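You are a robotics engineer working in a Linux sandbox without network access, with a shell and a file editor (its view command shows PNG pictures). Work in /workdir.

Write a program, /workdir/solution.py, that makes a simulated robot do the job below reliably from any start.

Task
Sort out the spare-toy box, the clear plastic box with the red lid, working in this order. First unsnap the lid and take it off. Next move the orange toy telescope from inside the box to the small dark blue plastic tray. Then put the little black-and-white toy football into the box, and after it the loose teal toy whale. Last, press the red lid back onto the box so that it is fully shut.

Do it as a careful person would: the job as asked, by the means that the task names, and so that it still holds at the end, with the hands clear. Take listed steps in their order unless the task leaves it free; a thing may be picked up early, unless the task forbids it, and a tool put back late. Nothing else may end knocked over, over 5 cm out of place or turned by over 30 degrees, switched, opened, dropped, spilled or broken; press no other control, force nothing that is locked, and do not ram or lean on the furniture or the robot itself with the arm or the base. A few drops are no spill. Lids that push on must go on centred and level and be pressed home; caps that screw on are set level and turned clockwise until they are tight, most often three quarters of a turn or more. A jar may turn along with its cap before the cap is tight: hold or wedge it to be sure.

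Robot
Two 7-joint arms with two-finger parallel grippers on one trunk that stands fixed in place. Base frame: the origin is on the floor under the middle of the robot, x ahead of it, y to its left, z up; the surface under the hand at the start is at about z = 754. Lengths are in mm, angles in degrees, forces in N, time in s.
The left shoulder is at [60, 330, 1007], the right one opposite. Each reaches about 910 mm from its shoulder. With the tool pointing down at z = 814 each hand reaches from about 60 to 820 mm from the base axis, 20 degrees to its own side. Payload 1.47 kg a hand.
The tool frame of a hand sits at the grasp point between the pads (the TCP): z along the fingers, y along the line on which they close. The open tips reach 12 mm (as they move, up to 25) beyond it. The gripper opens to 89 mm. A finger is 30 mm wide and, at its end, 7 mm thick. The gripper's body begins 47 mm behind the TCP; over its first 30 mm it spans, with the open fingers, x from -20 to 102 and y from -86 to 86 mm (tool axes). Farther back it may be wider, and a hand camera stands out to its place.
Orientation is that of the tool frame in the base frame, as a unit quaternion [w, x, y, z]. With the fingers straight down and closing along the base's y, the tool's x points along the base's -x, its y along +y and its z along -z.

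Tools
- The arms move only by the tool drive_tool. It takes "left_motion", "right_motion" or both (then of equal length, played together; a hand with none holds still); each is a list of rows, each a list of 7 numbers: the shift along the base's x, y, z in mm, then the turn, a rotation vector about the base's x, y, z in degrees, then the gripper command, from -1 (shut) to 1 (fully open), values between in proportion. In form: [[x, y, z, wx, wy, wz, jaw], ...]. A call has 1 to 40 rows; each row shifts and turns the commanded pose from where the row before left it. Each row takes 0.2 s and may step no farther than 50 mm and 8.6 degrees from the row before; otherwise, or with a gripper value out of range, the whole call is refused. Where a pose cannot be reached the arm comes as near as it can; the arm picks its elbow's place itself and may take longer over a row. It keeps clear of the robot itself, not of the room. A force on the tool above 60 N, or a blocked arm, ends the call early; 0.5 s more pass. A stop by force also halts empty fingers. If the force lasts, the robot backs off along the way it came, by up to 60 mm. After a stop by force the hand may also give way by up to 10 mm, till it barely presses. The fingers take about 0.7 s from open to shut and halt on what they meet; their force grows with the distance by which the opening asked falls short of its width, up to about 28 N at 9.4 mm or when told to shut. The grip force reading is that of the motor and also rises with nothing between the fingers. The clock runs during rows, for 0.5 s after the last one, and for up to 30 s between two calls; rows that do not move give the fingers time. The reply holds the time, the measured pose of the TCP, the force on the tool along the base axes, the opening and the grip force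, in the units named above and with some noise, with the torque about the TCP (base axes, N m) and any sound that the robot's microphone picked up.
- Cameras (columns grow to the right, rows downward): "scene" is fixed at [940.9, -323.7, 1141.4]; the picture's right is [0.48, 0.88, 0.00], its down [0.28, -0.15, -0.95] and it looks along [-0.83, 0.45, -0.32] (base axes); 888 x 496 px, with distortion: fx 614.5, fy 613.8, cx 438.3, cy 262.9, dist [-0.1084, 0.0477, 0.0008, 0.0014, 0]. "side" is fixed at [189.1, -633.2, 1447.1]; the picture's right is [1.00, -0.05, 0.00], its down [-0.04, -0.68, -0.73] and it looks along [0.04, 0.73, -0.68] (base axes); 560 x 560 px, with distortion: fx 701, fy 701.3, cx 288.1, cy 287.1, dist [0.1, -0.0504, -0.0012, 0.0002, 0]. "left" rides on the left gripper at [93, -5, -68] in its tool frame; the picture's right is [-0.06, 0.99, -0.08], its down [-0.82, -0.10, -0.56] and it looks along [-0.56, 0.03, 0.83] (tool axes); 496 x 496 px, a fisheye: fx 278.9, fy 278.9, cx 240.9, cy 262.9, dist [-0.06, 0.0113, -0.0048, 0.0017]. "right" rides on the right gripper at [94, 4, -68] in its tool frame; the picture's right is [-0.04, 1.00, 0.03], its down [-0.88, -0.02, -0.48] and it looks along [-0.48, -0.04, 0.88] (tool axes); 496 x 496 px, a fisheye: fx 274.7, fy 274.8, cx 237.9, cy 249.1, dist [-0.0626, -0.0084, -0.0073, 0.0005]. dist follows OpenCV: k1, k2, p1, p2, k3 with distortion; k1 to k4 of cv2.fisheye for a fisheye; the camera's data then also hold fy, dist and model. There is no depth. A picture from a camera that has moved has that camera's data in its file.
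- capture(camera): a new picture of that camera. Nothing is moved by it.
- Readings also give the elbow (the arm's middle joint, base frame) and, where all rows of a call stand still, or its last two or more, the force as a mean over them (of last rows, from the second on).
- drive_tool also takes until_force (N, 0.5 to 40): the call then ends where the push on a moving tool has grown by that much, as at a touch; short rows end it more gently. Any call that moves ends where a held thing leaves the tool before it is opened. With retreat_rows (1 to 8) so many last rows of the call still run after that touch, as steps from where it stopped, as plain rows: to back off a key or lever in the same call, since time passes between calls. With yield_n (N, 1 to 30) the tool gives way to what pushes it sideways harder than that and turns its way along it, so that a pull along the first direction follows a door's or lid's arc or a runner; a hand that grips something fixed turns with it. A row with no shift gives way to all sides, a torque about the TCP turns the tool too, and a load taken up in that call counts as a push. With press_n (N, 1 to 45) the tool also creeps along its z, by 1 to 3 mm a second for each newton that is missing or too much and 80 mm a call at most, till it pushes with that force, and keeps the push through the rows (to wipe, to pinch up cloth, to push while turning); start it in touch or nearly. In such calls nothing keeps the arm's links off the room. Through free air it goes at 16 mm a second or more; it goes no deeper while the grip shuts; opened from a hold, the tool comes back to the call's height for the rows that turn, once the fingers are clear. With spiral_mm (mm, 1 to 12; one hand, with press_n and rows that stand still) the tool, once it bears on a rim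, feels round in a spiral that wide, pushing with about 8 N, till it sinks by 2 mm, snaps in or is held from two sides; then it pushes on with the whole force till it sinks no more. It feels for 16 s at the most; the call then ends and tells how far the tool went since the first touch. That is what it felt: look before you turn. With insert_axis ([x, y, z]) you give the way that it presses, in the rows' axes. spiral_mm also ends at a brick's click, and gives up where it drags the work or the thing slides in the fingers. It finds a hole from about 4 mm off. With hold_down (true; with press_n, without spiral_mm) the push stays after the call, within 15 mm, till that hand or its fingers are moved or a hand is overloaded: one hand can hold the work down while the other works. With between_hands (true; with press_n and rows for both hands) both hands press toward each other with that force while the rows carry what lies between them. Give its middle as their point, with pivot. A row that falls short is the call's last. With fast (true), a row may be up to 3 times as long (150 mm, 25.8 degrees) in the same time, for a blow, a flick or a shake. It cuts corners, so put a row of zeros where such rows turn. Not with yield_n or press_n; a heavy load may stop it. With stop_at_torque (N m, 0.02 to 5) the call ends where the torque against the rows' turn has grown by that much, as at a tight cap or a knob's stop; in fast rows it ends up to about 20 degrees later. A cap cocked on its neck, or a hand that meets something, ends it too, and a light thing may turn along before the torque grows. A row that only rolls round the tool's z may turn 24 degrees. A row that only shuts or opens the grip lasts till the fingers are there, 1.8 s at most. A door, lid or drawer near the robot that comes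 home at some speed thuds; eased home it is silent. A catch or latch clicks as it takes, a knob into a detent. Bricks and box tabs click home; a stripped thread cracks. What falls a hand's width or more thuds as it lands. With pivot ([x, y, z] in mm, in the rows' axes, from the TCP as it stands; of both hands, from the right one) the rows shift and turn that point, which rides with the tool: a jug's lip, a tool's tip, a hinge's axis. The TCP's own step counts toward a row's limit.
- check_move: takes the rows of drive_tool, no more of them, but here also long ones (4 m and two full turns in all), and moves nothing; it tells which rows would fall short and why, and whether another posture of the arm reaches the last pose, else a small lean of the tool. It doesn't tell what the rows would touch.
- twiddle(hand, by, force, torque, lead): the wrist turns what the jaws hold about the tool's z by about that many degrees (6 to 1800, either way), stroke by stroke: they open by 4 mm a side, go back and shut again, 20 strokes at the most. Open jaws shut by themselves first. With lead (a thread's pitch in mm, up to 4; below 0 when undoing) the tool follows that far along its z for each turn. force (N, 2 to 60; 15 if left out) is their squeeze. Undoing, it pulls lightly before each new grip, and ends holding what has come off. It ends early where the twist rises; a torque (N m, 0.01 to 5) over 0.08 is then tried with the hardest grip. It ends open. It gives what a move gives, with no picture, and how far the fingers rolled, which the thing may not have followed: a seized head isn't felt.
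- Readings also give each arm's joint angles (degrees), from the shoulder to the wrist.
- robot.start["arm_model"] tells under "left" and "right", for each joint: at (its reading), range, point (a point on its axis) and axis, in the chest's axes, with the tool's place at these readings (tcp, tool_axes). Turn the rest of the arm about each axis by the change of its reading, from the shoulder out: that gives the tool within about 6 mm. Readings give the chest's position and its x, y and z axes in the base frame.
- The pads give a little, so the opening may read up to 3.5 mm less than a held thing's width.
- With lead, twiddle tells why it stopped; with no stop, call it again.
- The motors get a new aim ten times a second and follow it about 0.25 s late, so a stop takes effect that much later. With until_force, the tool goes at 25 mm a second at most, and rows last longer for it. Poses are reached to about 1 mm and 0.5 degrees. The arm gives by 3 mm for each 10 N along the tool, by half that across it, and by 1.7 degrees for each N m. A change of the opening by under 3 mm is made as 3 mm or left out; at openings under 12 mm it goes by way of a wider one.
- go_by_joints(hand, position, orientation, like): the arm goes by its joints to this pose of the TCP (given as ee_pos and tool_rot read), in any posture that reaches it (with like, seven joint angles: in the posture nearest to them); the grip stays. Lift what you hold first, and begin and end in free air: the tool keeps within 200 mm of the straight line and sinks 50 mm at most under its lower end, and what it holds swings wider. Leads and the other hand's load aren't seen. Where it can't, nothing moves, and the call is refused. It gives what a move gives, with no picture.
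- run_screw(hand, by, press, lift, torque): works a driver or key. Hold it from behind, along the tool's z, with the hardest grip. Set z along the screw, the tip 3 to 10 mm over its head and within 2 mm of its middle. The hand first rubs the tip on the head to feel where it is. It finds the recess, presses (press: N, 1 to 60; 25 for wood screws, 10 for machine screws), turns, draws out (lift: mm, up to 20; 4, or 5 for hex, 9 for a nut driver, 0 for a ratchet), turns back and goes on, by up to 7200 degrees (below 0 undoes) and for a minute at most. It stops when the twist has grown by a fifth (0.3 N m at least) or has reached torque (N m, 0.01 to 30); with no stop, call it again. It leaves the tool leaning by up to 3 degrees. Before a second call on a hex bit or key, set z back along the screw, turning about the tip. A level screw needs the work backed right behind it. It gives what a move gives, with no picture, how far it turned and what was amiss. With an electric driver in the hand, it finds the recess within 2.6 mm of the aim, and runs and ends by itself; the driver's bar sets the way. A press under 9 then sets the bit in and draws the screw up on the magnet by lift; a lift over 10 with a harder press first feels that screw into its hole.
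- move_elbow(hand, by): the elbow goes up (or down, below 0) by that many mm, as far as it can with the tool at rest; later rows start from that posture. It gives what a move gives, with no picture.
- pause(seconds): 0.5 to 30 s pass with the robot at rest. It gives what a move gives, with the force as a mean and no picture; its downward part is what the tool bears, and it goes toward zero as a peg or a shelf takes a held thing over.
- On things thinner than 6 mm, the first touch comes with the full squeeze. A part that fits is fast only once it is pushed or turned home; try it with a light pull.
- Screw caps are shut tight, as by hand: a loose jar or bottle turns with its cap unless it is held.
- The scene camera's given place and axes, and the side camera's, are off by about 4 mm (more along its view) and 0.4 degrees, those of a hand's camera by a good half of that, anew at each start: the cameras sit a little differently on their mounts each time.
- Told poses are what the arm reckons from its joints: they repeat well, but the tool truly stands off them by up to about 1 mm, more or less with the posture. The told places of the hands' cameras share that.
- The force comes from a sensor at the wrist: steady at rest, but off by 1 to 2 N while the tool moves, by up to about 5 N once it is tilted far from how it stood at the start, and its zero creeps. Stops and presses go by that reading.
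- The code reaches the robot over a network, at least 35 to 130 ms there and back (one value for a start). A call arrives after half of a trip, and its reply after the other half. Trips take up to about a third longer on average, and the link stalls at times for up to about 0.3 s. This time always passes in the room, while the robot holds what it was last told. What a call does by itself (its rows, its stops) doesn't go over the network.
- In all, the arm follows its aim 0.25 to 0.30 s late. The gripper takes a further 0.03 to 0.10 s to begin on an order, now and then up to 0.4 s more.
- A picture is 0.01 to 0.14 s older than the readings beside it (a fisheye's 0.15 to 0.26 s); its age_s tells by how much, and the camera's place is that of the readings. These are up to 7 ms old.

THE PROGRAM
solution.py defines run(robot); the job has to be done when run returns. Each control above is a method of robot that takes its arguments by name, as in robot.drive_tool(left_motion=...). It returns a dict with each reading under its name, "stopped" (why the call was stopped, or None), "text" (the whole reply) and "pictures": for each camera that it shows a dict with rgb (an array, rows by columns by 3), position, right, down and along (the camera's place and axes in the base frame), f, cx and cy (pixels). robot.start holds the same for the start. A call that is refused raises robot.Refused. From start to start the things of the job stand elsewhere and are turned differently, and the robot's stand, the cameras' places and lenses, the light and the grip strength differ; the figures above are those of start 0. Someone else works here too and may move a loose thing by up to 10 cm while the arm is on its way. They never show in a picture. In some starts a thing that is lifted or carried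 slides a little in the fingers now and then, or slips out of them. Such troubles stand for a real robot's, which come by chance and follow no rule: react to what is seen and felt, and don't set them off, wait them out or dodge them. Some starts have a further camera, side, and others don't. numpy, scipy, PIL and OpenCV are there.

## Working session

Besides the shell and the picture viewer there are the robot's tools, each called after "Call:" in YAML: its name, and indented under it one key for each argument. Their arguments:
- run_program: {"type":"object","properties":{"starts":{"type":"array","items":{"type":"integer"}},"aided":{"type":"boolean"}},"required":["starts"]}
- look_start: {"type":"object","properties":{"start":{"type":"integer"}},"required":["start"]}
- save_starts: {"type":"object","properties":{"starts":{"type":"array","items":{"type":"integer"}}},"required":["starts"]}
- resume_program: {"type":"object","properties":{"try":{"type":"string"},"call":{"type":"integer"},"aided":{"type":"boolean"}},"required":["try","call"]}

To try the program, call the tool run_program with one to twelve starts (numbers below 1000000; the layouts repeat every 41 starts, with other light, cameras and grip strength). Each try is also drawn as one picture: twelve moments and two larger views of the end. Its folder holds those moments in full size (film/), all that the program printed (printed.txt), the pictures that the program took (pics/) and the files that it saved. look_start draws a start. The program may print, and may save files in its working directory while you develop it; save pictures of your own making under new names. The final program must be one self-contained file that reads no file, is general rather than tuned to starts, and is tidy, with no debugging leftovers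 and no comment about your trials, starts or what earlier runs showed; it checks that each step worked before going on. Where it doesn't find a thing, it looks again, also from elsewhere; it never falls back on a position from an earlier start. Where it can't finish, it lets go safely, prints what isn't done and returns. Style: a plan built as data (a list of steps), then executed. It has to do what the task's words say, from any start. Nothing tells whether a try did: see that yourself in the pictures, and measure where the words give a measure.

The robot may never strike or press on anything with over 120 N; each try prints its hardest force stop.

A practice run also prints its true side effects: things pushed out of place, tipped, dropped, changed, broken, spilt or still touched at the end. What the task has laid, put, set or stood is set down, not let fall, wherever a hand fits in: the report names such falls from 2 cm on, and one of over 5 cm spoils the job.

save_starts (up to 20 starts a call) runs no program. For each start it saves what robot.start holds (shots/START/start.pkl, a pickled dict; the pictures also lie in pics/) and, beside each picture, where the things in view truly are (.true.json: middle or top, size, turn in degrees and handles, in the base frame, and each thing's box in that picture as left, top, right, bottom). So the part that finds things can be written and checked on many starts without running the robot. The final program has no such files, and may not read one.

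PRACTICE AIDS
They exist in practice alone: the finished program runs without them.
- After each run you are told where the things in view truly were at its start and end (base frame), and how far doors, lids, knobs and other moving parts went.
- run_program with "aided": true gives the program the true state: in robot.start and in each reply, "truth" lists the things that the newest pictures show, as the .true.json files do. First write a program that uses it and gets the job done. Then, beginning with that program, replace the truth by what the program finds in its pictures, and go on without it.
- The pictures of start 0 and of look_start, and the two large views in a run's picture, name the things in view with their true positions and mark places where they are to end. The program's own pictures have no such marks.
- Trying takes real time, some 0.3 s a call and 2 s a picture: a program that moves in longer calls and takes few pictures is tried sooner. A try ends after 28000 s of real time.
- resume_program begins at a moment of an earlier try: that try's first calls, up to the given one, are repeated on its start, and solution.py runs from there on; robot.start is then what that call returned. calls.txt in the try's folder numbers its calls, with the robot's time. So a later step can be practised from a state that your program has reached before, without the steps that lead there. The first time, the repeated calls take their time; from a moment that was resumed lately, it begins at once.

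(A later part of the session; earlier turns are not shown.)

```bash
cd /workdir/dev && ./mk clean && wc -l ../solution.py && cat p1_head.py p2_find.py
```

```text
1391 full.py
1391 ../solution.py
"""Sorts out the spare-toy box: lid off, telescope out, football and whale in, lid on.

The lid is wider than the jaws open, so the left hand pinches its raised rim while the right
hand holds the box by its narrow end. The right hand then moves the toys. Things are found with
the hand cameras, and heights by touch. Lengths are in mm, angles in degrees, forces in N.
"""
import itertools
import re
import time
from dataclasses import dataclass, field, replace
from typing import Callable

import cv2
import numpy as np
from scipy import ndimage
from scipy.optimize import least_squares
from scipy.spatial.transform import Rotation

UP = np.array([0.0, 0.0, 1.0])

MAX_ROWS = 40
PICTURE_AGE = 0.25      # seconds by which a picture may lag behind the hand
FULL_OPENING = 89.0
EMPTY_OPENING = 4.0     # jaws that shut farther than this hold nothing
FINGER_WIDTH = 30.0
FINGER_THICKNESS = 14.0
KNUCKLE_THICKNESS = 30.0
TIP_REACH = 25.0        # from the TCP to the fingertips where they reach farthest
UPRIGHT_REACH = 700.0   # from the shoulder's axis; farther out the tool has to lean
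TABLE_GUESS = 754.0
TRAVEL_HEIGHT = 85.0    # fingertips over the table, clear of the box

LID_SIZE = (170.0, 97.5)
LEANING_SIZE = (170.0, 80.0)    # of a lid that leans on the box, seen from above
LID_CORNER = 28.0
LID_HEIGHT = 17.0
LID_RECESS = 4.0        # the middle of the lid lies this far under its rim
LID_RIM = 12.0          # width of the raised rim
LID_TAB = 10.0          # the tab hangs this far under the lid's skirt
BOX_SIZE = (162.0, 89.5)
BOX_CORNER = 25.0
BOX_HEIGHT = 60.5
SHUT_HEIGHT = 68.0      # of the box with its lid on
TRAY_HEIGHT = 24.0
FLOOR_HEIGHT = 4.0      # of the floors of the box and the tray


class Setback(Exception):
    """Something did not go as it should; the step has to be begun anew."""


# ---------------------------------------------------------------------------------- geometry

def direction(angle):
    """The level unit vector with this heading."""
    return np.array([np.cos(np.radians(angle)), np.sin(np.radians(angle)), 0.0])


def heading_of(vector):
    return float(np.degrees(np.arctan2(vector[1], vector[0])))


def wrap(angle, period=360.0):
    return (angle + period / 2) % period - period / 2


def turn(rotation_vector):
    return Rotation.from_rotvec(rotation_vector, degrees=True).as_matrix()


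def turn_between(start, end):
    return Rotation.from_matrix(end @ start.T).as_rotvec(degrees=True)


def at_height(point, z):
    return np.array([point[0], point[1], z], float)


def level_distance(a, b):
    return float(np.hypot(a[0] - b[0], a[1] - b[1]))


def patch(centre, heading, along, across, step=6.0):
    """Points that fill a level rectangle, given by its ranges along and across a heading."""
    a, b = np.meshgrid(*(np.linspace(low, high, int((high - low) / step) + 2)
                         for low, high in (along, across)))
    return centre + np.outer(a, direction(heading)) + np.outer(b, direction(heading + 90))


def rounded_outline(size, corner, step):
    """Points and outward normals round a level rectangle with rounded corners."""
    half = np.array([size[0] / 2 - corner, size[1] / 2 - corner, 0.0])
    hubs = half * np.array([[1, -1, 0], [1, 1, 0], [-1, 1, 0], [-1, -1, 0], [1, -1, 0]])
    bases, normals = [], []
    for side, (start, end) in enumerate(zip(hubs, hubs[1:])):
        for share in np.arange(0, 1, step / np.linalg.norm(end - start)):
            bases.append(start + share * (end - start))
            normals.append(direction(90 * side))
        for angle in np.arange(0, 90, np.degrees(step / corner)):
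            bases.append(end)
            normals.append(direction(90 * side + angle))
    return np.array(bases) + corner * np.array(normals), np.array(normals)


@dataclass
class Thing:
    """Where a thing is: the middle of a toy, or of the top of the lid, the box or the tray."""
    centre: np.ndarray
    heading: float
    size: tuple
    score: float = 1.0
    tilt: np.ndarray = field(default_factory=lambda: np.zeros(3))

    @property
    def axes(self):
        return turn(self.tilt) @ turn(UP * self.heading)

    def point(self, along=0.0, across=0.0, up=0.0):
        return self.centre + self.axes @ (along, across, up)

    def gap(self, points):
        """Level distance of points from the thing's outline, below zero inside it."""
        corner = min(self.size) / 5
        local = np.abs((points - self.centre) @ turn(UP * self.heading))[..., :2]
        beyond = local - np.array(self.size) / 2 + corner
        return (np.linalg.norm(np.maximum(beyond, 0), axis=-1)
                + np.minimum(beyond.max(axis=-1), 0) - corner)


class Grid:
    """A level raster; its rows run along x and its columns along y."""

    def __init__(self, centre, half_size, step):
        half = np.broadcast_to(half_size, 2)
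        self.step = step
        self.corner = np.asarray(centre[:2], float) - half
        self.shape = tuple(int(2 * h / step) + 1 for h in half)

    def place(self, cells, z):
        level = self.corner + np.asarray(cells) * self.step
        return np.concatenate([level, np.full(level.shape[:-1] + (1,), z)], axis=-1)

    def points(self, z):
        return self.place(np.moveaxis(np.indices(self.shape), 0, -1), z)

    def read(self, raster, points):
        cells = (np.atleast_2d(points)[:, :2] - self.corner) / self.step
        return ndimage.map_coordinates(raster, cells.T, order=0)

    def disc(self, diameter):
        cells = int(diameter / self.step) // 2 * 2 + 1
        return cv2.getStructuringElement(cv2.MORPH_ELLIPSE, (cells, cells))


# ----------------------------------------------------------------------------------- cameras

class View:
    """A picture of a hand camera. `mount` is that camera's correction: a shift and a turn."""

    def __init__(self, picture, tcp, tool_axes, opening, mount):
        self.picture, self.tcp, self.tool_axes, self.mount = picture, tcp, tool_axes, mount
        self.rgb = np.asarray(picture["rgb"], np.float32)
        self.usable = self._unobstructed(opening)

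    @property
    def origin(self):
        return np.asarray(self.picture["position"]) + self.tool_axes @ self.mount[:3]

    @property
    def axes(self):
        told = np.column_stack([self.picture[name] for name in ("right", "down", "along")])
        return turn(self.tool_axes @ self.mount[3:]) @ told

    def project(self, points):
        """Columns, rows and angles off the axis (in radians) of points in the base frame."""
        x, y, z = np.moveaxis((points - self.origin) @ self.axes, -1, 0)
        radius = np.maximum(np.hypot(x, y), 1e-9)
        angle = np.minimum(np.arctan2(radius, z), 1.4)
        lens = self.picture
        scale = angle * np.polyval([*lens["dist"][3::-1], 1.0], angle ** 2) / radius
        return lens["f"] * scale * x + lens["cx"], lens["fy"] * scale * y + lens["cy"], angle

    def sample(self, points):
        """The colours at a 2-D array of points, and which of these are in sight."""
        columns, rows, angle = (part.astype(np.float32) for part in self.project(points))
        seen = cv2.remap(self.usable, columns, rows, cv2.INTER_NEAREST) > 0
        return cv2.remap(self.rgb, columns, rows, cv2.INTER_LINEAR), seen & (angle < 1.2)

    def _unobstructed(self, opening):
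        """The pixels inside the lens's circle that the hand's own gripper does not cover."""
        mask = np.zeros(self.rgb.shape[:2], np.uint8)
        lit = cv2.findNonZero((cv2.blur(self.rgb.max(axis=2), (5, 5)) > 25).astype(np.uint8))
        if lit is not None:
            cv2.fillConvexPoly(mask, cv2.convexHull(lit), 1)
        mask = cv2.erode(mask, np.ones((11, 11), np.uint8))
        inner, end = opening / 2 - 2, finger_reach(opening)
        parts = [((-18, 18), (inner, inner + 16), (end - 45, end + 3)),
                 ((-12, 12), (inner, inner + 32), (end - 65, end - 36)),
                 ((-25, 26), (0, 60), (-62, -44)),
                 ((-10, 10), (0, inner + 46), (-62, -40))]
        for part, side in itertools.product(parts, (1, -1)):
            block = np.array(list(itertools.product(*(np.linspace(*span, 5) for span in part))))
            columns, rows, _ = self.project(self.tcp + block * (1, side, 1) @ self.tool_axes.T)
            hull = cv2.convexHull(np.column_stack([columns, rows]).astype(np.int32))
            cv2.fillConvexPoly(mask, hull, 0)
        return mask


def finger_reach(opening):
    """How far the fingertips stand beyond the TCP; they swing on links as the jaws open."""
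    link = 55.0
    return TIP_REACH - link + np.sqrt(link ** 2 - (opening / 2 - 10.0) ** 2)


def blur(image, sigma):
    return cv2.GaussianBlur(np.asarray(image, np.float32), (0, 0), sigma)


def table_grain(view, grid, z):
    """The table's pattern seen from above, and where the view shows the table's colours."""
    colours, seen = view.sample(grid.points(z))
    red, green, blue = np.moveaxis(blur(colours, 1.0), -1, 0)
    reddish = seen & (red > green) & (red > 0.85 * blue)
    level = np.log(red + 10)
    spread = 6.0 / grid.step
    local_mean = blur(level * reddish, spread) / (blur(reddish, spread) + 1e-3)
    return (level - local_mean) * reddish, reddish


def grain_matches(views, grid, z, search):
    """For pairs of views, the rays (in camera axes) that meet at the same spots of the grain."""
    half, margin = int(22 / grid.step), int(search / grid.step)
    edge = half + margin
    grains = [table_grain(view, grid, z) for view in views]
    for first, second in itertools.combinations(range(len(views)), 2):
        (grain, valid), (other_grain, other_valid) = grains[first], grains[second]
        shared = ndimage.minimum_filter(valid & other_valid, 2 * half + 1)
        cells, other_cells = [], []
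        for i, j in itertools.product(*(range(edge, n - edge, 2 * half) for n in grid.shape)):
            if not shared[i, j]:
                continue
            fit = cv2.matchTemplate(other_grain[i - edge:i + edge + 1, j - edge:j + edge + 1],
                                    grain[i - half:i + half + 1, j - half:j + half + 1],
                                    cv2.TM_CCOEFF_NORMED)
            a, b = np.unravel_index(fit.argmax(), fit.shape)
            if fit[a, b] > 0.8 and 0 < min(a, b) and max(a, b) < 2 * margin:
                cells.append((i, j))
                other_cells.append((i + a - margin + peak_offset(fit[a - 1:a + 2, b]),
                                    j + b - margin + peak_offset(fit[a, b - 1:b + 2])))
        if cells:
            yield [(view, (grid.place(spots, z) - view.origin) @ view.axes)
                   for view, spots in ((views[first], cells), (views[second], other_cells))]


def peak_offset(values):
    """Where a parabola through three samples peaks, counted from the middle one."""
    before, middle, after = values
    return 0.5 * (after - before) / np.maximum(2 * middle - before - after, 1e-6)


def calibrate(views, mounts, grid, table, table_doubt):
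    """Corrects the camera mounts till all views agree on the grain; gives the table's height."""
    doubts = np.r_[np.tile([3.0, 3.0, 3.0, 0.3, 0.3, 0.3], len(mounts)), table_doubt]

    def apply(values):
        for mount, part in zip(mounts, values[:-1].reshape(-1, 6)):
            mount[:] = part
        return table + values[-1]

    def on_table(view, rays, z):
        rays, origin = rays @ view.axes.T, view.origin
        return origin[:2] + rays[:, :2] * (z - origin[2]) / rays[:, 2:]

    def misfit(values, matches):
        z = apply(values)
        apart = np.concatenate([(on_table(*a, z) - on_table(*b, z)).ravel() for a, b in matches])
        return np.r_[np.sign(apart) * np.sqrt(np.log1p(apart ** 2)), values / doubts]

    values = np.r_[np.concatenate(mounts), 0.0]
    for search in (30.0, 8.0):
        matches = list(grain_matches(views, grid, apply(values), search))
        if matches:
            values = least_squares(misfit, values, x_scale=doubts, args=(matches,)).x
    return apply(values)


class TableMap:
    """Where the table is bare: wherever two views show the same grain at its height."""

    def __init__(self, views, grid, z):
        self.grid = grid
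        bare = np.zeros(grid.shape, bool)
        spread = 8.0 / grid.step
        grains = [table_grain(view, grid, z) for view in views]
        for (a, a_valid), (b, b_valid) in itertools.combinations(grains, 2):
            power = np.sqrt(blur(a * a, spread) * blur(b * b, spread))
            bare |= a_valid & b_valid & (blur(a * b, spread) > 0.8 * power + 1e-4)
        bare = cv2.morphologyEx(bare.astype(np.uint8), cv2.MORPH_OPEN, grid.disc(30))
        bare = cv2.morphologyEx(bare, cv2.MORPH_CLOSE, grid.disc(40))
        labels, _ = ndimage.label(bare)
        if not labels.any():
            raise Setback("the table is not in sight")
        self.bare = labels == 1 + np.bincount(labels.ravel())[1:].argmax()
        hull = cv2.convexHull(cv2.findNonZero(self.bare.astype(np.uint8)))
        self.extent = cv2.fillConvexPoly(np.zeros_like(bare), hull, 1) > 0
        self.past_edge = np.maximum.accumulate(self.extent, axis=0)

    def exempt(self, thing):
        """Leaves out a thing whose place is kept track of by itself."""
        self.bare |= self.extent & (thing.gap(self.grid.points(0.0)) < 35)

    def bare_share(self, points):
        return self.grid.read(self.bare, points).mean()

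    def clutter_share(self, points):
        return (self.grid.read(self.past_edge, points) > self.grid.read(self.bare, points)).mean()


# ---------------------------------------------------------------------------- finding things

def paleness(colours):
    """Rises from the red table to the milky plastic of the box."""
    return colours[..., 1:2] + 0.3 * colours[..., 2:3] - 0.8 * colours[..., 0:1]


def tint(colours):
    """The colours with little weight on their white part, so that highlights hardly count."""
    return colours @ np.array([[1.0, 0.0, 0.3], [-1.0, 2.0, 0.0], [0.0, -2.0, 0.0]], np.float32)


def search_outline(view, grid, z, size, corner, clear):
    """The best place for the level outline of the clear box, or else of the plain red lid."""
    colours, seen = view.sample(grid.points(z))
    colours = blur(colours, 0.8)
    seen = ndimage.binary_erosion(seen, iterations=2)
    slope_x, slope_y = np.gradient((paleness if clear else tint)(colours), axis=(0, 1))
    edges = []
    for cos, sin, _ in map(direction, np.arange(0, 360, 15)):
        outward = slope_x * cos + slope_y * sin
        across = -outward[..., 0] if clear else np.linalg.norm(outward, axis=2)
        along = np.linalg.norm(slope_y * cos - slope_x * sin, axis=2)
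        edges.append((across - along) / (np.abs(across) + along + 4) * seen)
    roughness = blur(np.sqrt((slope_x ** 2 + slope_y ** 2).sum(axis=2)), 1.5)
    plain_red = seen * (colours[..., 0] > 1.1 * colours[..., 1]) / (1 + (roughness / 4) ** 2)

    pad = int(max(size) / grid.step)
    edges = [np.pad(edge.astype(np.float32), pad) for edge in edges]
    plain_red = np.pad(plain_red, pad)

    def shifted(raster, offset):
        i, j = np.rint(offset[:2] / grid.step).astype(int) + pad
        return raster[i:i + grid.shape[0], j:j + grid.shape[1]]

    points, normals = rounded_outline(size, corner, 10.0)
    best = None
    for heading in np.arange(-90.0, 90.0, 3.0):
        axes = turn(UP * heading)
        score = sum(shifted(edges[round((heading + heading_of(normal)) / 15) % 24], axes @ point)
                    for point, normal in zip(points, normals)) / len(points)
        if not clear:
            inside = patch(np.zeros(3), heading, (-55, 55), (-20, 20), 25.0)
            score *= 0.4 + 0.6 * sum(shifted(plain_red, point) for point in inside) / len(inside)
        cell = np.unravel_index(score.argmax(), score.shape)
        if best is None or score[cell] > best.score:
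            best = Thing(grid.place(cell, z), heading, size, float(score[cell]))
    return best


def fit_outline(view, thing, corner, clear, tilt_doubts=(0.01, 0.01)):
    """Fits an outline to the edges in a view, with leeway to tilt about its long and short axes.

    The score of the result is the share of the outline in sight that lies on an edge.
    """
    upper, lower = (1.0, 4.0) if clear else (3.0, LID_HEIGHT)
    outline, normals = rounded_outline(thing.size, corner, 3.0)
    doubts = np.array([30.0, 30.0, 30.0, 30.0, *tilt_doubts])

    def moved(change):
        return replace(thing, centre=thing.centre + change[:3], heading=thing.heading + change[3],
                       tilt=thing.tilt + turn(UP * thing.heading)[:, :2] @ change[4:])

    def misses(change, silhouette, planes):
        pose = moved(change)
        return ((pose.centre + silhouette @ pose.axes.T - view.origin) * planes).sum(axis=1)

    def misfit(change, silhouette, planes):
        miss = misses(change, silhouette, planes) / 0.6
        return np.r_[np.sign(miss) * np.sqrt(np.log1p(miss ** 2)), change / doubts]

    change = np.zeros(6)
    for search in (7.0, 4.0, 3.0, 3.0):
        pose = moved(change)
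        facing = (((view.origin - pose.centre) @ pose.axes - outline) * normals).sum(axis=1) > 0
        silhouette = outline - np.outer(np.where(facing, lower, upper), UP)
        points, outward = pose.centre + silhouette @ pose.axes.T, normals @ pose.axes.T
        offsets = np.arange(-search, search + 0.1, 0.25)
        colours, seen = view.sample(points[:, None] + offsets[:, None] * outward[:, None])
        slope = ndimage.gaussian_filter1d(colours, 2.0, axis=1, order=1, mode="nearest")
        strength = -paleness(slope)[..., 0] if clear else np.linalg.norm(tint(slope), axis=2)
        strength = ndimage.uniform_filter1d(np.sqrt(strength.clip(0)), 5, axis=0, mode="wrap")
        found = offsets[(strength * (1 - 0.3 * (offsets / search) ** 2)).argmax(axis=1)]
        planes = np.cross(points + found[:, None] * outward - view.origin,
                          np.cross(pose.axes[:, 2], outward))
        planes /= np.linalg.norm(planes, axis=1, keepdims=True)
        in_sight = seen.all(axis=1)
        evidence = (silhouette[in_sight], planes[in_sight])
        change = least_squares(misfit, change, x_scale=doubts, args=evidence).x
    on_edge = np.abs(misses(change, *evidence)) < 0.7
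    return replace(moved(change), score=on_edge.sum() / max(len(on_edge), 0.7 * len(outline)))


def blobs(mask, grid, z, areas):
    """The connected parts of a mask with an area in a range, each with its cells."""
    labels, _ = ndimage.label(mask)
    for label, window in enumerate(ndimage.find_objects(labels), 1):
        cells = np.argwhere(labels[window] == label) + [part.start for part in window]
        if areas[0] < len(cells) * grid.step ** 2 < areas[1]:
            middle, sides, angle = cv2.minAreaRect(cells.astype(np.float32))
            heading = wrap(angle if sides[0] >= sides[1] else angle + 90, 180)
            size = tuple((side + 1) * grid.step for side in sorted(sides, reverse=True))
            yield Thing(grid.place(middle, z), heading, size), cells


def blue_shades(view, grid, z):
    """Where a view is strongly bluish, and the hue there: 0 for pure blue, 1 for cyan."""
    colours, seen = view.sample(grid.points(z))
    red, green, blue = np.moveaxis(blur(colours, 0.7), -1, 0)
    return seen & (blue > 1.35 * red + 15), (green - red) / np.maximum(blue - red, 1)


def closeness(value, ideal, tolerance):
    return float(np.exp(-0.5 * ((value - ideal) / tolerance) ** 2))


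def ramp(value, nothing, full):
    return float(np.clip((value - nothing) / (full - nothing), 0, 1))


def lid_candidates(view, grid, table):
    """Plain red outlines: at the height of the box, lying lower, or else leaning on one side."""
    def rated(lid, rough):
        return replace(lid, score=ramp(lid.score, 0.55, 1.0) * ramp(rough.score, 0.12, 0.4))

    lids = []
    for height in (SHUT_HEIGHT, LID_HEIGHT + LID_TAB / 2):
        rough = search_outline(view, grid, table + height - 3, LID_SIZE, LID_CORNER, clear=False)
        lids.append(rated(fit_lid(view, replace(rough, centre=rough.centre + 3 * UP)), rough))
    if max(lid.score for lid in lids) < 0.9:
        rough = search_outline(view, grid, table + 42, LEANING_SIZE, LID_CORNER, clear=False)
        for lean, shift in itertools.product((-58, -46, -34, -20, 20, 40), range(-12, 13, 6)):
            lid = replace(rough, centre=rough.point(0, shift), size=LID_SIZE,
                          tilt=lean * direction(rough.heading))
            lid = fit_lid(view, replace(lid, centre=lid.point(up=LID_HEIGHT / 2)))
            lowest = min(lid.point(0, side * LID_SIZE[1] / 2, -LID_HEIGHT)[2] for side in (1, -1))
            lid.score *= 0.97 * ramp(lowest - table, -20, -6)
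            lids.append(rated(lid, rough))
    return lids


def fit_lid(view, lid, tilt_doubts=(5.0, 5.0)):
    return fit_outline(view, lid, LID_CORNER, False, tilt_doubts)


def box_candidates(view, grid, table):
    """The milky rim of the open box."""
    rough = search_outline(view, grid, table + BOX_HEIGHT, BOX_SIZE, BOX_CORNER, clear=True)
    box = fit_outline(view, rough, BOX_CORNER, clear=True)
    yield replace(box, score=ramp(box.score, 0.6, 0.95) * ramp(rough.score, 0.25, 0.5))


def tray_candidates(view, grid, table):
    """Deep blue, filled rectangles."""
    z = table + TRAY_HEIGHT
    bluish, hue = blue_shades(view, grid, z)
    mask = ndimage.binary_fill_holes(bluish & (hue < 0.6)).astype(np.uint8)
    mask = cv2.morphologyEx(mask, cv2.MORPH_OPEN, grid.disc(12))
    for tray, cells in blobs(mask, grid, z, (6000, 20000)):
        filled = len(cells) * grid.step ** 2 / np.prod(tray.size)
        yield replace(tray, score=closeness(filled, 1, 0.15) * closeness(tray.size[0], 140, 28)
                      * closeness(tray.size[1], 84, 20))


def whale_candidates(view, grid, table):
    """Teal patches of the whale's size; the heading points to the thick end."""
    z = table + 8
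    bluish, hue = blue_shades(view, grid, z)
    mask = ndimage.binary_fill_holes(bluish & (hue > 0.45) & (hue < 1.1))
    depth = ndimage.distance_transform_edt(mask)
    for whale, cells in blobs(mask, grid, z, (150, 1100)):
        index, middle = tuple(cells.T), cells.mean(axis=0)
        forward = np.linalg.eigh(np.cov(cells.T))[1][:, 1]
        forward *= np.copysign(1.0, depth[index] ** 3 @ (cells - middle) @ forward)
        middle += forward * np.percentile((cells - middle) @ forward, (0.5, 99.5)).mean()
        score = (closeness(np.median(hue[index]), 0.73, 0.19) * closeness(whale.size[0], 39, 10)
                 * closeness(depth[index].max() * grid.step, 8.5, 2.5))
        yield Thing(grid.place(middle, z), heading_of(forward), (39.0, 25.0), score)


def football_candidates(view, grid, table):
    """Small white discs with dark spots."""
    diameter = 17.0
    z = table + diameter / 2 + 1
    colours, seen = view.sample(grid.points(z))
    red, green, blue = np.moveaxis(colours, -1, 0)
    white = np.minimum(np.minimum(green, blue), 1.2 * red) - 0.7 * (red - green).clip(0)
    white = white.clip(1) * seen
    coolness = green / (red + 1)
    filled = cv2.morphologyEx(white, cv2.MORPH_CLOSE, grid.disc(9))
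    solid = cv2.morphologyEx(filled, cv2.MORPH_OPEN, grid.disc(9))
    ground = cv2.morphologyEx(filled, cv2.MORPH_OPEN, grid.disc(27))
    standout = blur((solid - ground) / (solid + 20), 3 / grid.step)
    peaks = (standout > 0.1) & (standout == cv2.dilate(standout, grid.disc(diameter)))
    for cell in np.argwhere(peaks):
        around = patch(grid.place(cell, z), 0, (-13, 13), (-13, 13), grid.step)
        level = grid.read(filled, around)
        inside = around[level > (solid[tuple(cell)] + ground[tuple(cell)]) / 2]
        if len(inside) < 20:
            continue
        centre = inside.mean(axis=0)
        narrow, wide = 4 * np.sqrt(np.linalg.eigvalsh(np.cov(inside[:, :2].T)).clip(0))
        core = around[np.linalg.norm(around - centre, axis=1) < 6.5]
        shades = grid.read(white, core)
        median, bright = np.percentile(shades, (60, 90))
        spots = np.percentile(shades / (grid.read(filled, core) + 1), 4)
        faintest = np.interp(np.linalg.norm(view.origin - centre), (190, 340), (0.76, 1.0))
        hue = np.median(grid.read(coolness, core)[shades >= median])
        ring = centre + diameter * np.array([direction(a) for a in range(0, 360, 10)])
        outside = np.percentile(grid.read(filled, ring), 75)
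        score = (closeness(narrow, 16, 3.5) * closeness(wide, 18, 5)
                 * ramp(spots, faintest, faintest - 0.28) * ramp(outside / (median + 1), 1.0, 0.7)
                 * ramp(hue, 0.8, 0.95) * ramp(hue, 1.8, 1.5) * ramp(bright, 50, 100)
                 * grid.read(seen, ring).mean() ** 2)
        yield Thing(centre, 0.0, (diameter, diameter), float(score))


def telescope_candidates(view, grid, table):
    """Orange bars with a green band; the heading points from the band to the longer part."""
    z = table + FLOOR_HEIGHT + 10
    colours, seen = view.sample(grid.points(z))
    red, green, blue = np.moveaxis(blur(colours, 0.7), -1, 0)
    orange = seen * (red > 1.05 * green) * ((green - blue) / (green + 20)).clip(0)
    banded = seen & (green > 1.15 * red + 5) & (green > 1.1 * blue)
    for band, _ in blobs(banded, grid, z, (50, 450)):
        around = patch(band.centre, 0, (-14, 14), (-14, 14), grid.step)
        level = np.percentile(grid.read(orange, around), 85)
        close = np.linalg.norm(grid.points(z) - band.centre, axis=2) < 48
        mask = (close & (banded | (orange > max(0.6 * level, 0.1)))).astype(np.uint8)
        mask = cv2.morphologyEx(mask, cv2.MORPH_CLOSE, grid.disc(5))

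        def bar_fit(pose):
            heading, shift = pose
            middle = band.centre + shift * direction(heading)
            inner = patch(middle, heading, (-32, 32), (-5, 5), 2.0)
            flanks = patch(middle, heading, (-30, 30), (-15, 15), 2.0)[[*range(32), *range(-32, 0)]]
            return grid.read(mask, inner).mean() - 0.5 * grid.read(mask, flanks).mean()

        poses = np.array(list(itertools.product(np.arange(-90, 90, 4.0), np.arange(-9, 10, 1.5))))
        fits = np.array([bar_fit(pose) for pose in poses])
        best = poses[fits.argmax()]
        alike = (fits > fits.max() - 0.04) & (np.abs(poses[:, 0] - best[0]) < 20)
        heading, shift = poses[alike].mean(axis=0)
        yield Thing(band.centre + shift * direction(heading), heading + 180 * (shift < 0),
                    (66.0, 21.0), float(fits.max()))
```

```bash
cd /workdir/dev && cat p3_arm.py
```

```text
# -------------------------------------------------------------------------------------- arms

@dataclass
class Pose:
    """A hand's pose: its fingertips, the way its camera looks, and its tilt from upright."""
    tip: np.ndarray
    heading: float
    tilt: np.ndarray = field(default_factory=lambda: np.zeros(3))

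    @classmethod
    def of_tool(cls, tcp, axes):
        hinge = np.cross(axes[:, 2], UP)
        sine = np.linalg.norm(hinge)
        tilt = hinge / max(sine, 1e-9) * np.degrees(np.arctan2(sine, -axes[2, 2]))
        return cls(tcp + TIP_REACH * axes[:, 2], heading_of(turn(-tilt) @ -axes[:, 0]), tilt)

    @property
    def axes(self):
        return turn(self.tilt) @ turn(UP * self.heading) @ np.diag([-1.0, 1.0, -1.0])

    @property
    def tcp(self):
        return self.tip - TIP_REACH * self.axes[:, 2]

    def shifted(self, shift):
        return replace(self, tip=self.tip + shift)

    def raised_to(self, z):
        return replace(self, tip=at_height(self.tip, z))

    def toward(self, other, share):
        return Pose(self.tip + share * (other.tip - self.tip),
                    self.heading + share * wrap(other.heading - self.heading),
                    self.tilt + share * (other.tilt - self.tilt))


class Arm:
    """One arm with its gripper and camera. Both arms share the readings and the sounds heard."""

    def __init__(self, robot, side, readings, sounds):
        self.robot, self.side, self.readings, self.sounds = robot, side, readings, sounds
        self.sign = 1.0 if side == "left" else -1.0
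        self.shoulder = np.add(readings["chest position"], readings["arm_model"][side]["point"][0])
        self.mount = np.zeros(6)
        self.aim = self.pose
        self.asked_opening = self.opening

    def reading(self, name):
        return np.asarray(self.readings[f"{self.side}_{name}"], float)

    @property
    def pose(self):
        axes = Rotation.from_quat(np.roll(self.reading("tool_rot"), -1)).as_matrix()
        return Pose.of_tool(self.reading("ee_pos"), axes)

    @property
    def opening(self):
        return float(self.reading("gripper_width"))

    def radius(self, point):
        return level_distance(point, self.shoulder)

    def roll(self, pose):
        """About the last joint's angle at a pose: zero where the camera faces the shoulder."""
        return wrap(pose.heading - heading_of(self.shoulder - pose.tip))

    @property
    def present_roll(self):
        joint = self.sign * self.reading("joint angles")[-1]
        return joint + wrap(self.roll(self.aim) - joint)

    def over(self, tip, heading):
        """The hand pointing down at a place: upright, or leaning out where that is too far."""
        outward = heading_of(tip - self.shoulder)
        lean = np.clip((self.radius(tip) - UPRIGHT_REACH) / 4, 0, 35)
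        return Pose(np.asarray(tip, float), heading, lean * direction(outward - 90))

    def path(self, waypoints, step):
        """One pose for each row on the way through the waypoints, within the wrist's range."""
        path, start, start_roll = [], self.aim, self.present_roll
        for end in waypoints:
            swing = self.roll(end) - start_roll
            shares = np.linspace(0, 1, 21)

            def along(share):
                pose = start.toward(end, share)
                facing = heading_of(self.shoulder - pose.tip)
                return replace(pose, heading=facing + start_roll + share * swing)

            turning = max(np.linalg.norm(turn_between(along(a).axes, along(b).axes)) / (b - a)
                          for a, b in zip(shares, shares[1:]))
            rows = int(max(np.linalg.norm(end.tcp - start.tcp) / step, turning / 8)) + 1
            path += [along((row + 1) / rows) for row in range(rows)]
            start, start_roll = end, self.roll(end)
        return path

    def drive(self, path, **options):
        """Runs the rows of a path; gives the reason if they were stopped."""
        jaw = float(np.clip(2 * self.asked_opening / FULL_OPENING - 1, -1, 1))
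        for first in range(0, len(path), MAX_ROWS):
            part = path[first:first + MAX_ROWS]
            rows = np.array([[*(b.tcp - a.tcp), *turn_between(a.axes, b.axes), jaw]
                             for a, b in zip([self.aim] + part, part)])
            reply = self.robot.drive_tool(**{f"{self.side}_motion": rows.tolist()}, **options)
            self.take_in(reply)
            self.aim = self.pose if reply["stopped"] else self.likely_aim(part[-1])
            if reply["stopped"]:
                return reply["stopped"]
        return None

    def likely_aim(self, asked):
        """The pose that the next rows count from: the one asked for, unless that was too far."""
        if np.linalg.norm(self.pose.tip - asked.tip) < 2.5:
            return asked.toward(self.pose, 0.2)
        return asked if np.linalg.norm(self.reading("contact_force")) > 4 else self.pose

    def take_in(self, reply):
        self.readings.update(reply)
        for heard in re.findall(r"heard:(.*)", reply["text"]):
            self.sounds.extend(re.findall(r"[a-z]+", heard))

    def move(self, *waypoints, opening=None, step=45.0, **options):
        """Goes through the waypoints, and makes sure that the hand got there."""
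        if opening is not None:
            self.asked_opening = opening
        stopped = self.drive(self.path(waypoints, step), **options)
        if stopped:
            raise Setback(f"the {self.side} arm was {stopped}")
        if np.linalg.norm(self.pose.tip - waypoints[-1].tip) > 8:
            raise Setback(f"the {self.side} hand fell short of its aim")

    def feel(self, path, force):
        """Follows a path till the hand meets something; tells whether it did."""
        stopped = self.drive(path, until_force=force)
        if stopped and "force" not in stopped:
            raise Setback(f"the {self.side} arm was {stopped}")
        return bool(stopped)

    def touch_down(self, expected, force=1.5, beyond=7.0, up=UP):
        """Lowers the hand till it touches; gives how far over the expected height that was.

        An early touch counts only if it is felt twice, since motion disturbs the force reading.
        """
        base, last = self.aim.shifted(-(self.aim.tip @ up) * up), np.inf
        while True:
            z = self.aim.tip @ up
            near = min(z - 1.5, expected + 9)
            levels = np.r_[np.arange(z - 3, near, -4.5), np.arange(near, expected - beyond, -1.5)]
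            if not self.feel([base.shifted(level * up) for level in levels], force):
                raise Setback(f"the {self.side} hand felt nothing under it")
            over = self.pose.tip @ up - expected
            if over < 3 or over > last - 1.5:
                return over
            last = over

    def set_jaws(self, opening):
        self.asked_opening = opening
        self.drive([self.aim])
        return self.opening

    def look(self):
        time.sleep(PICTURE_AGE)
        reply = self.robot.capture(camera=self.side)
        self.take_in(reply)
        return View(reply["pictures"][self.side], self.pose.tcp, self.pose.axes, self.opening,
                    self.mount)
```

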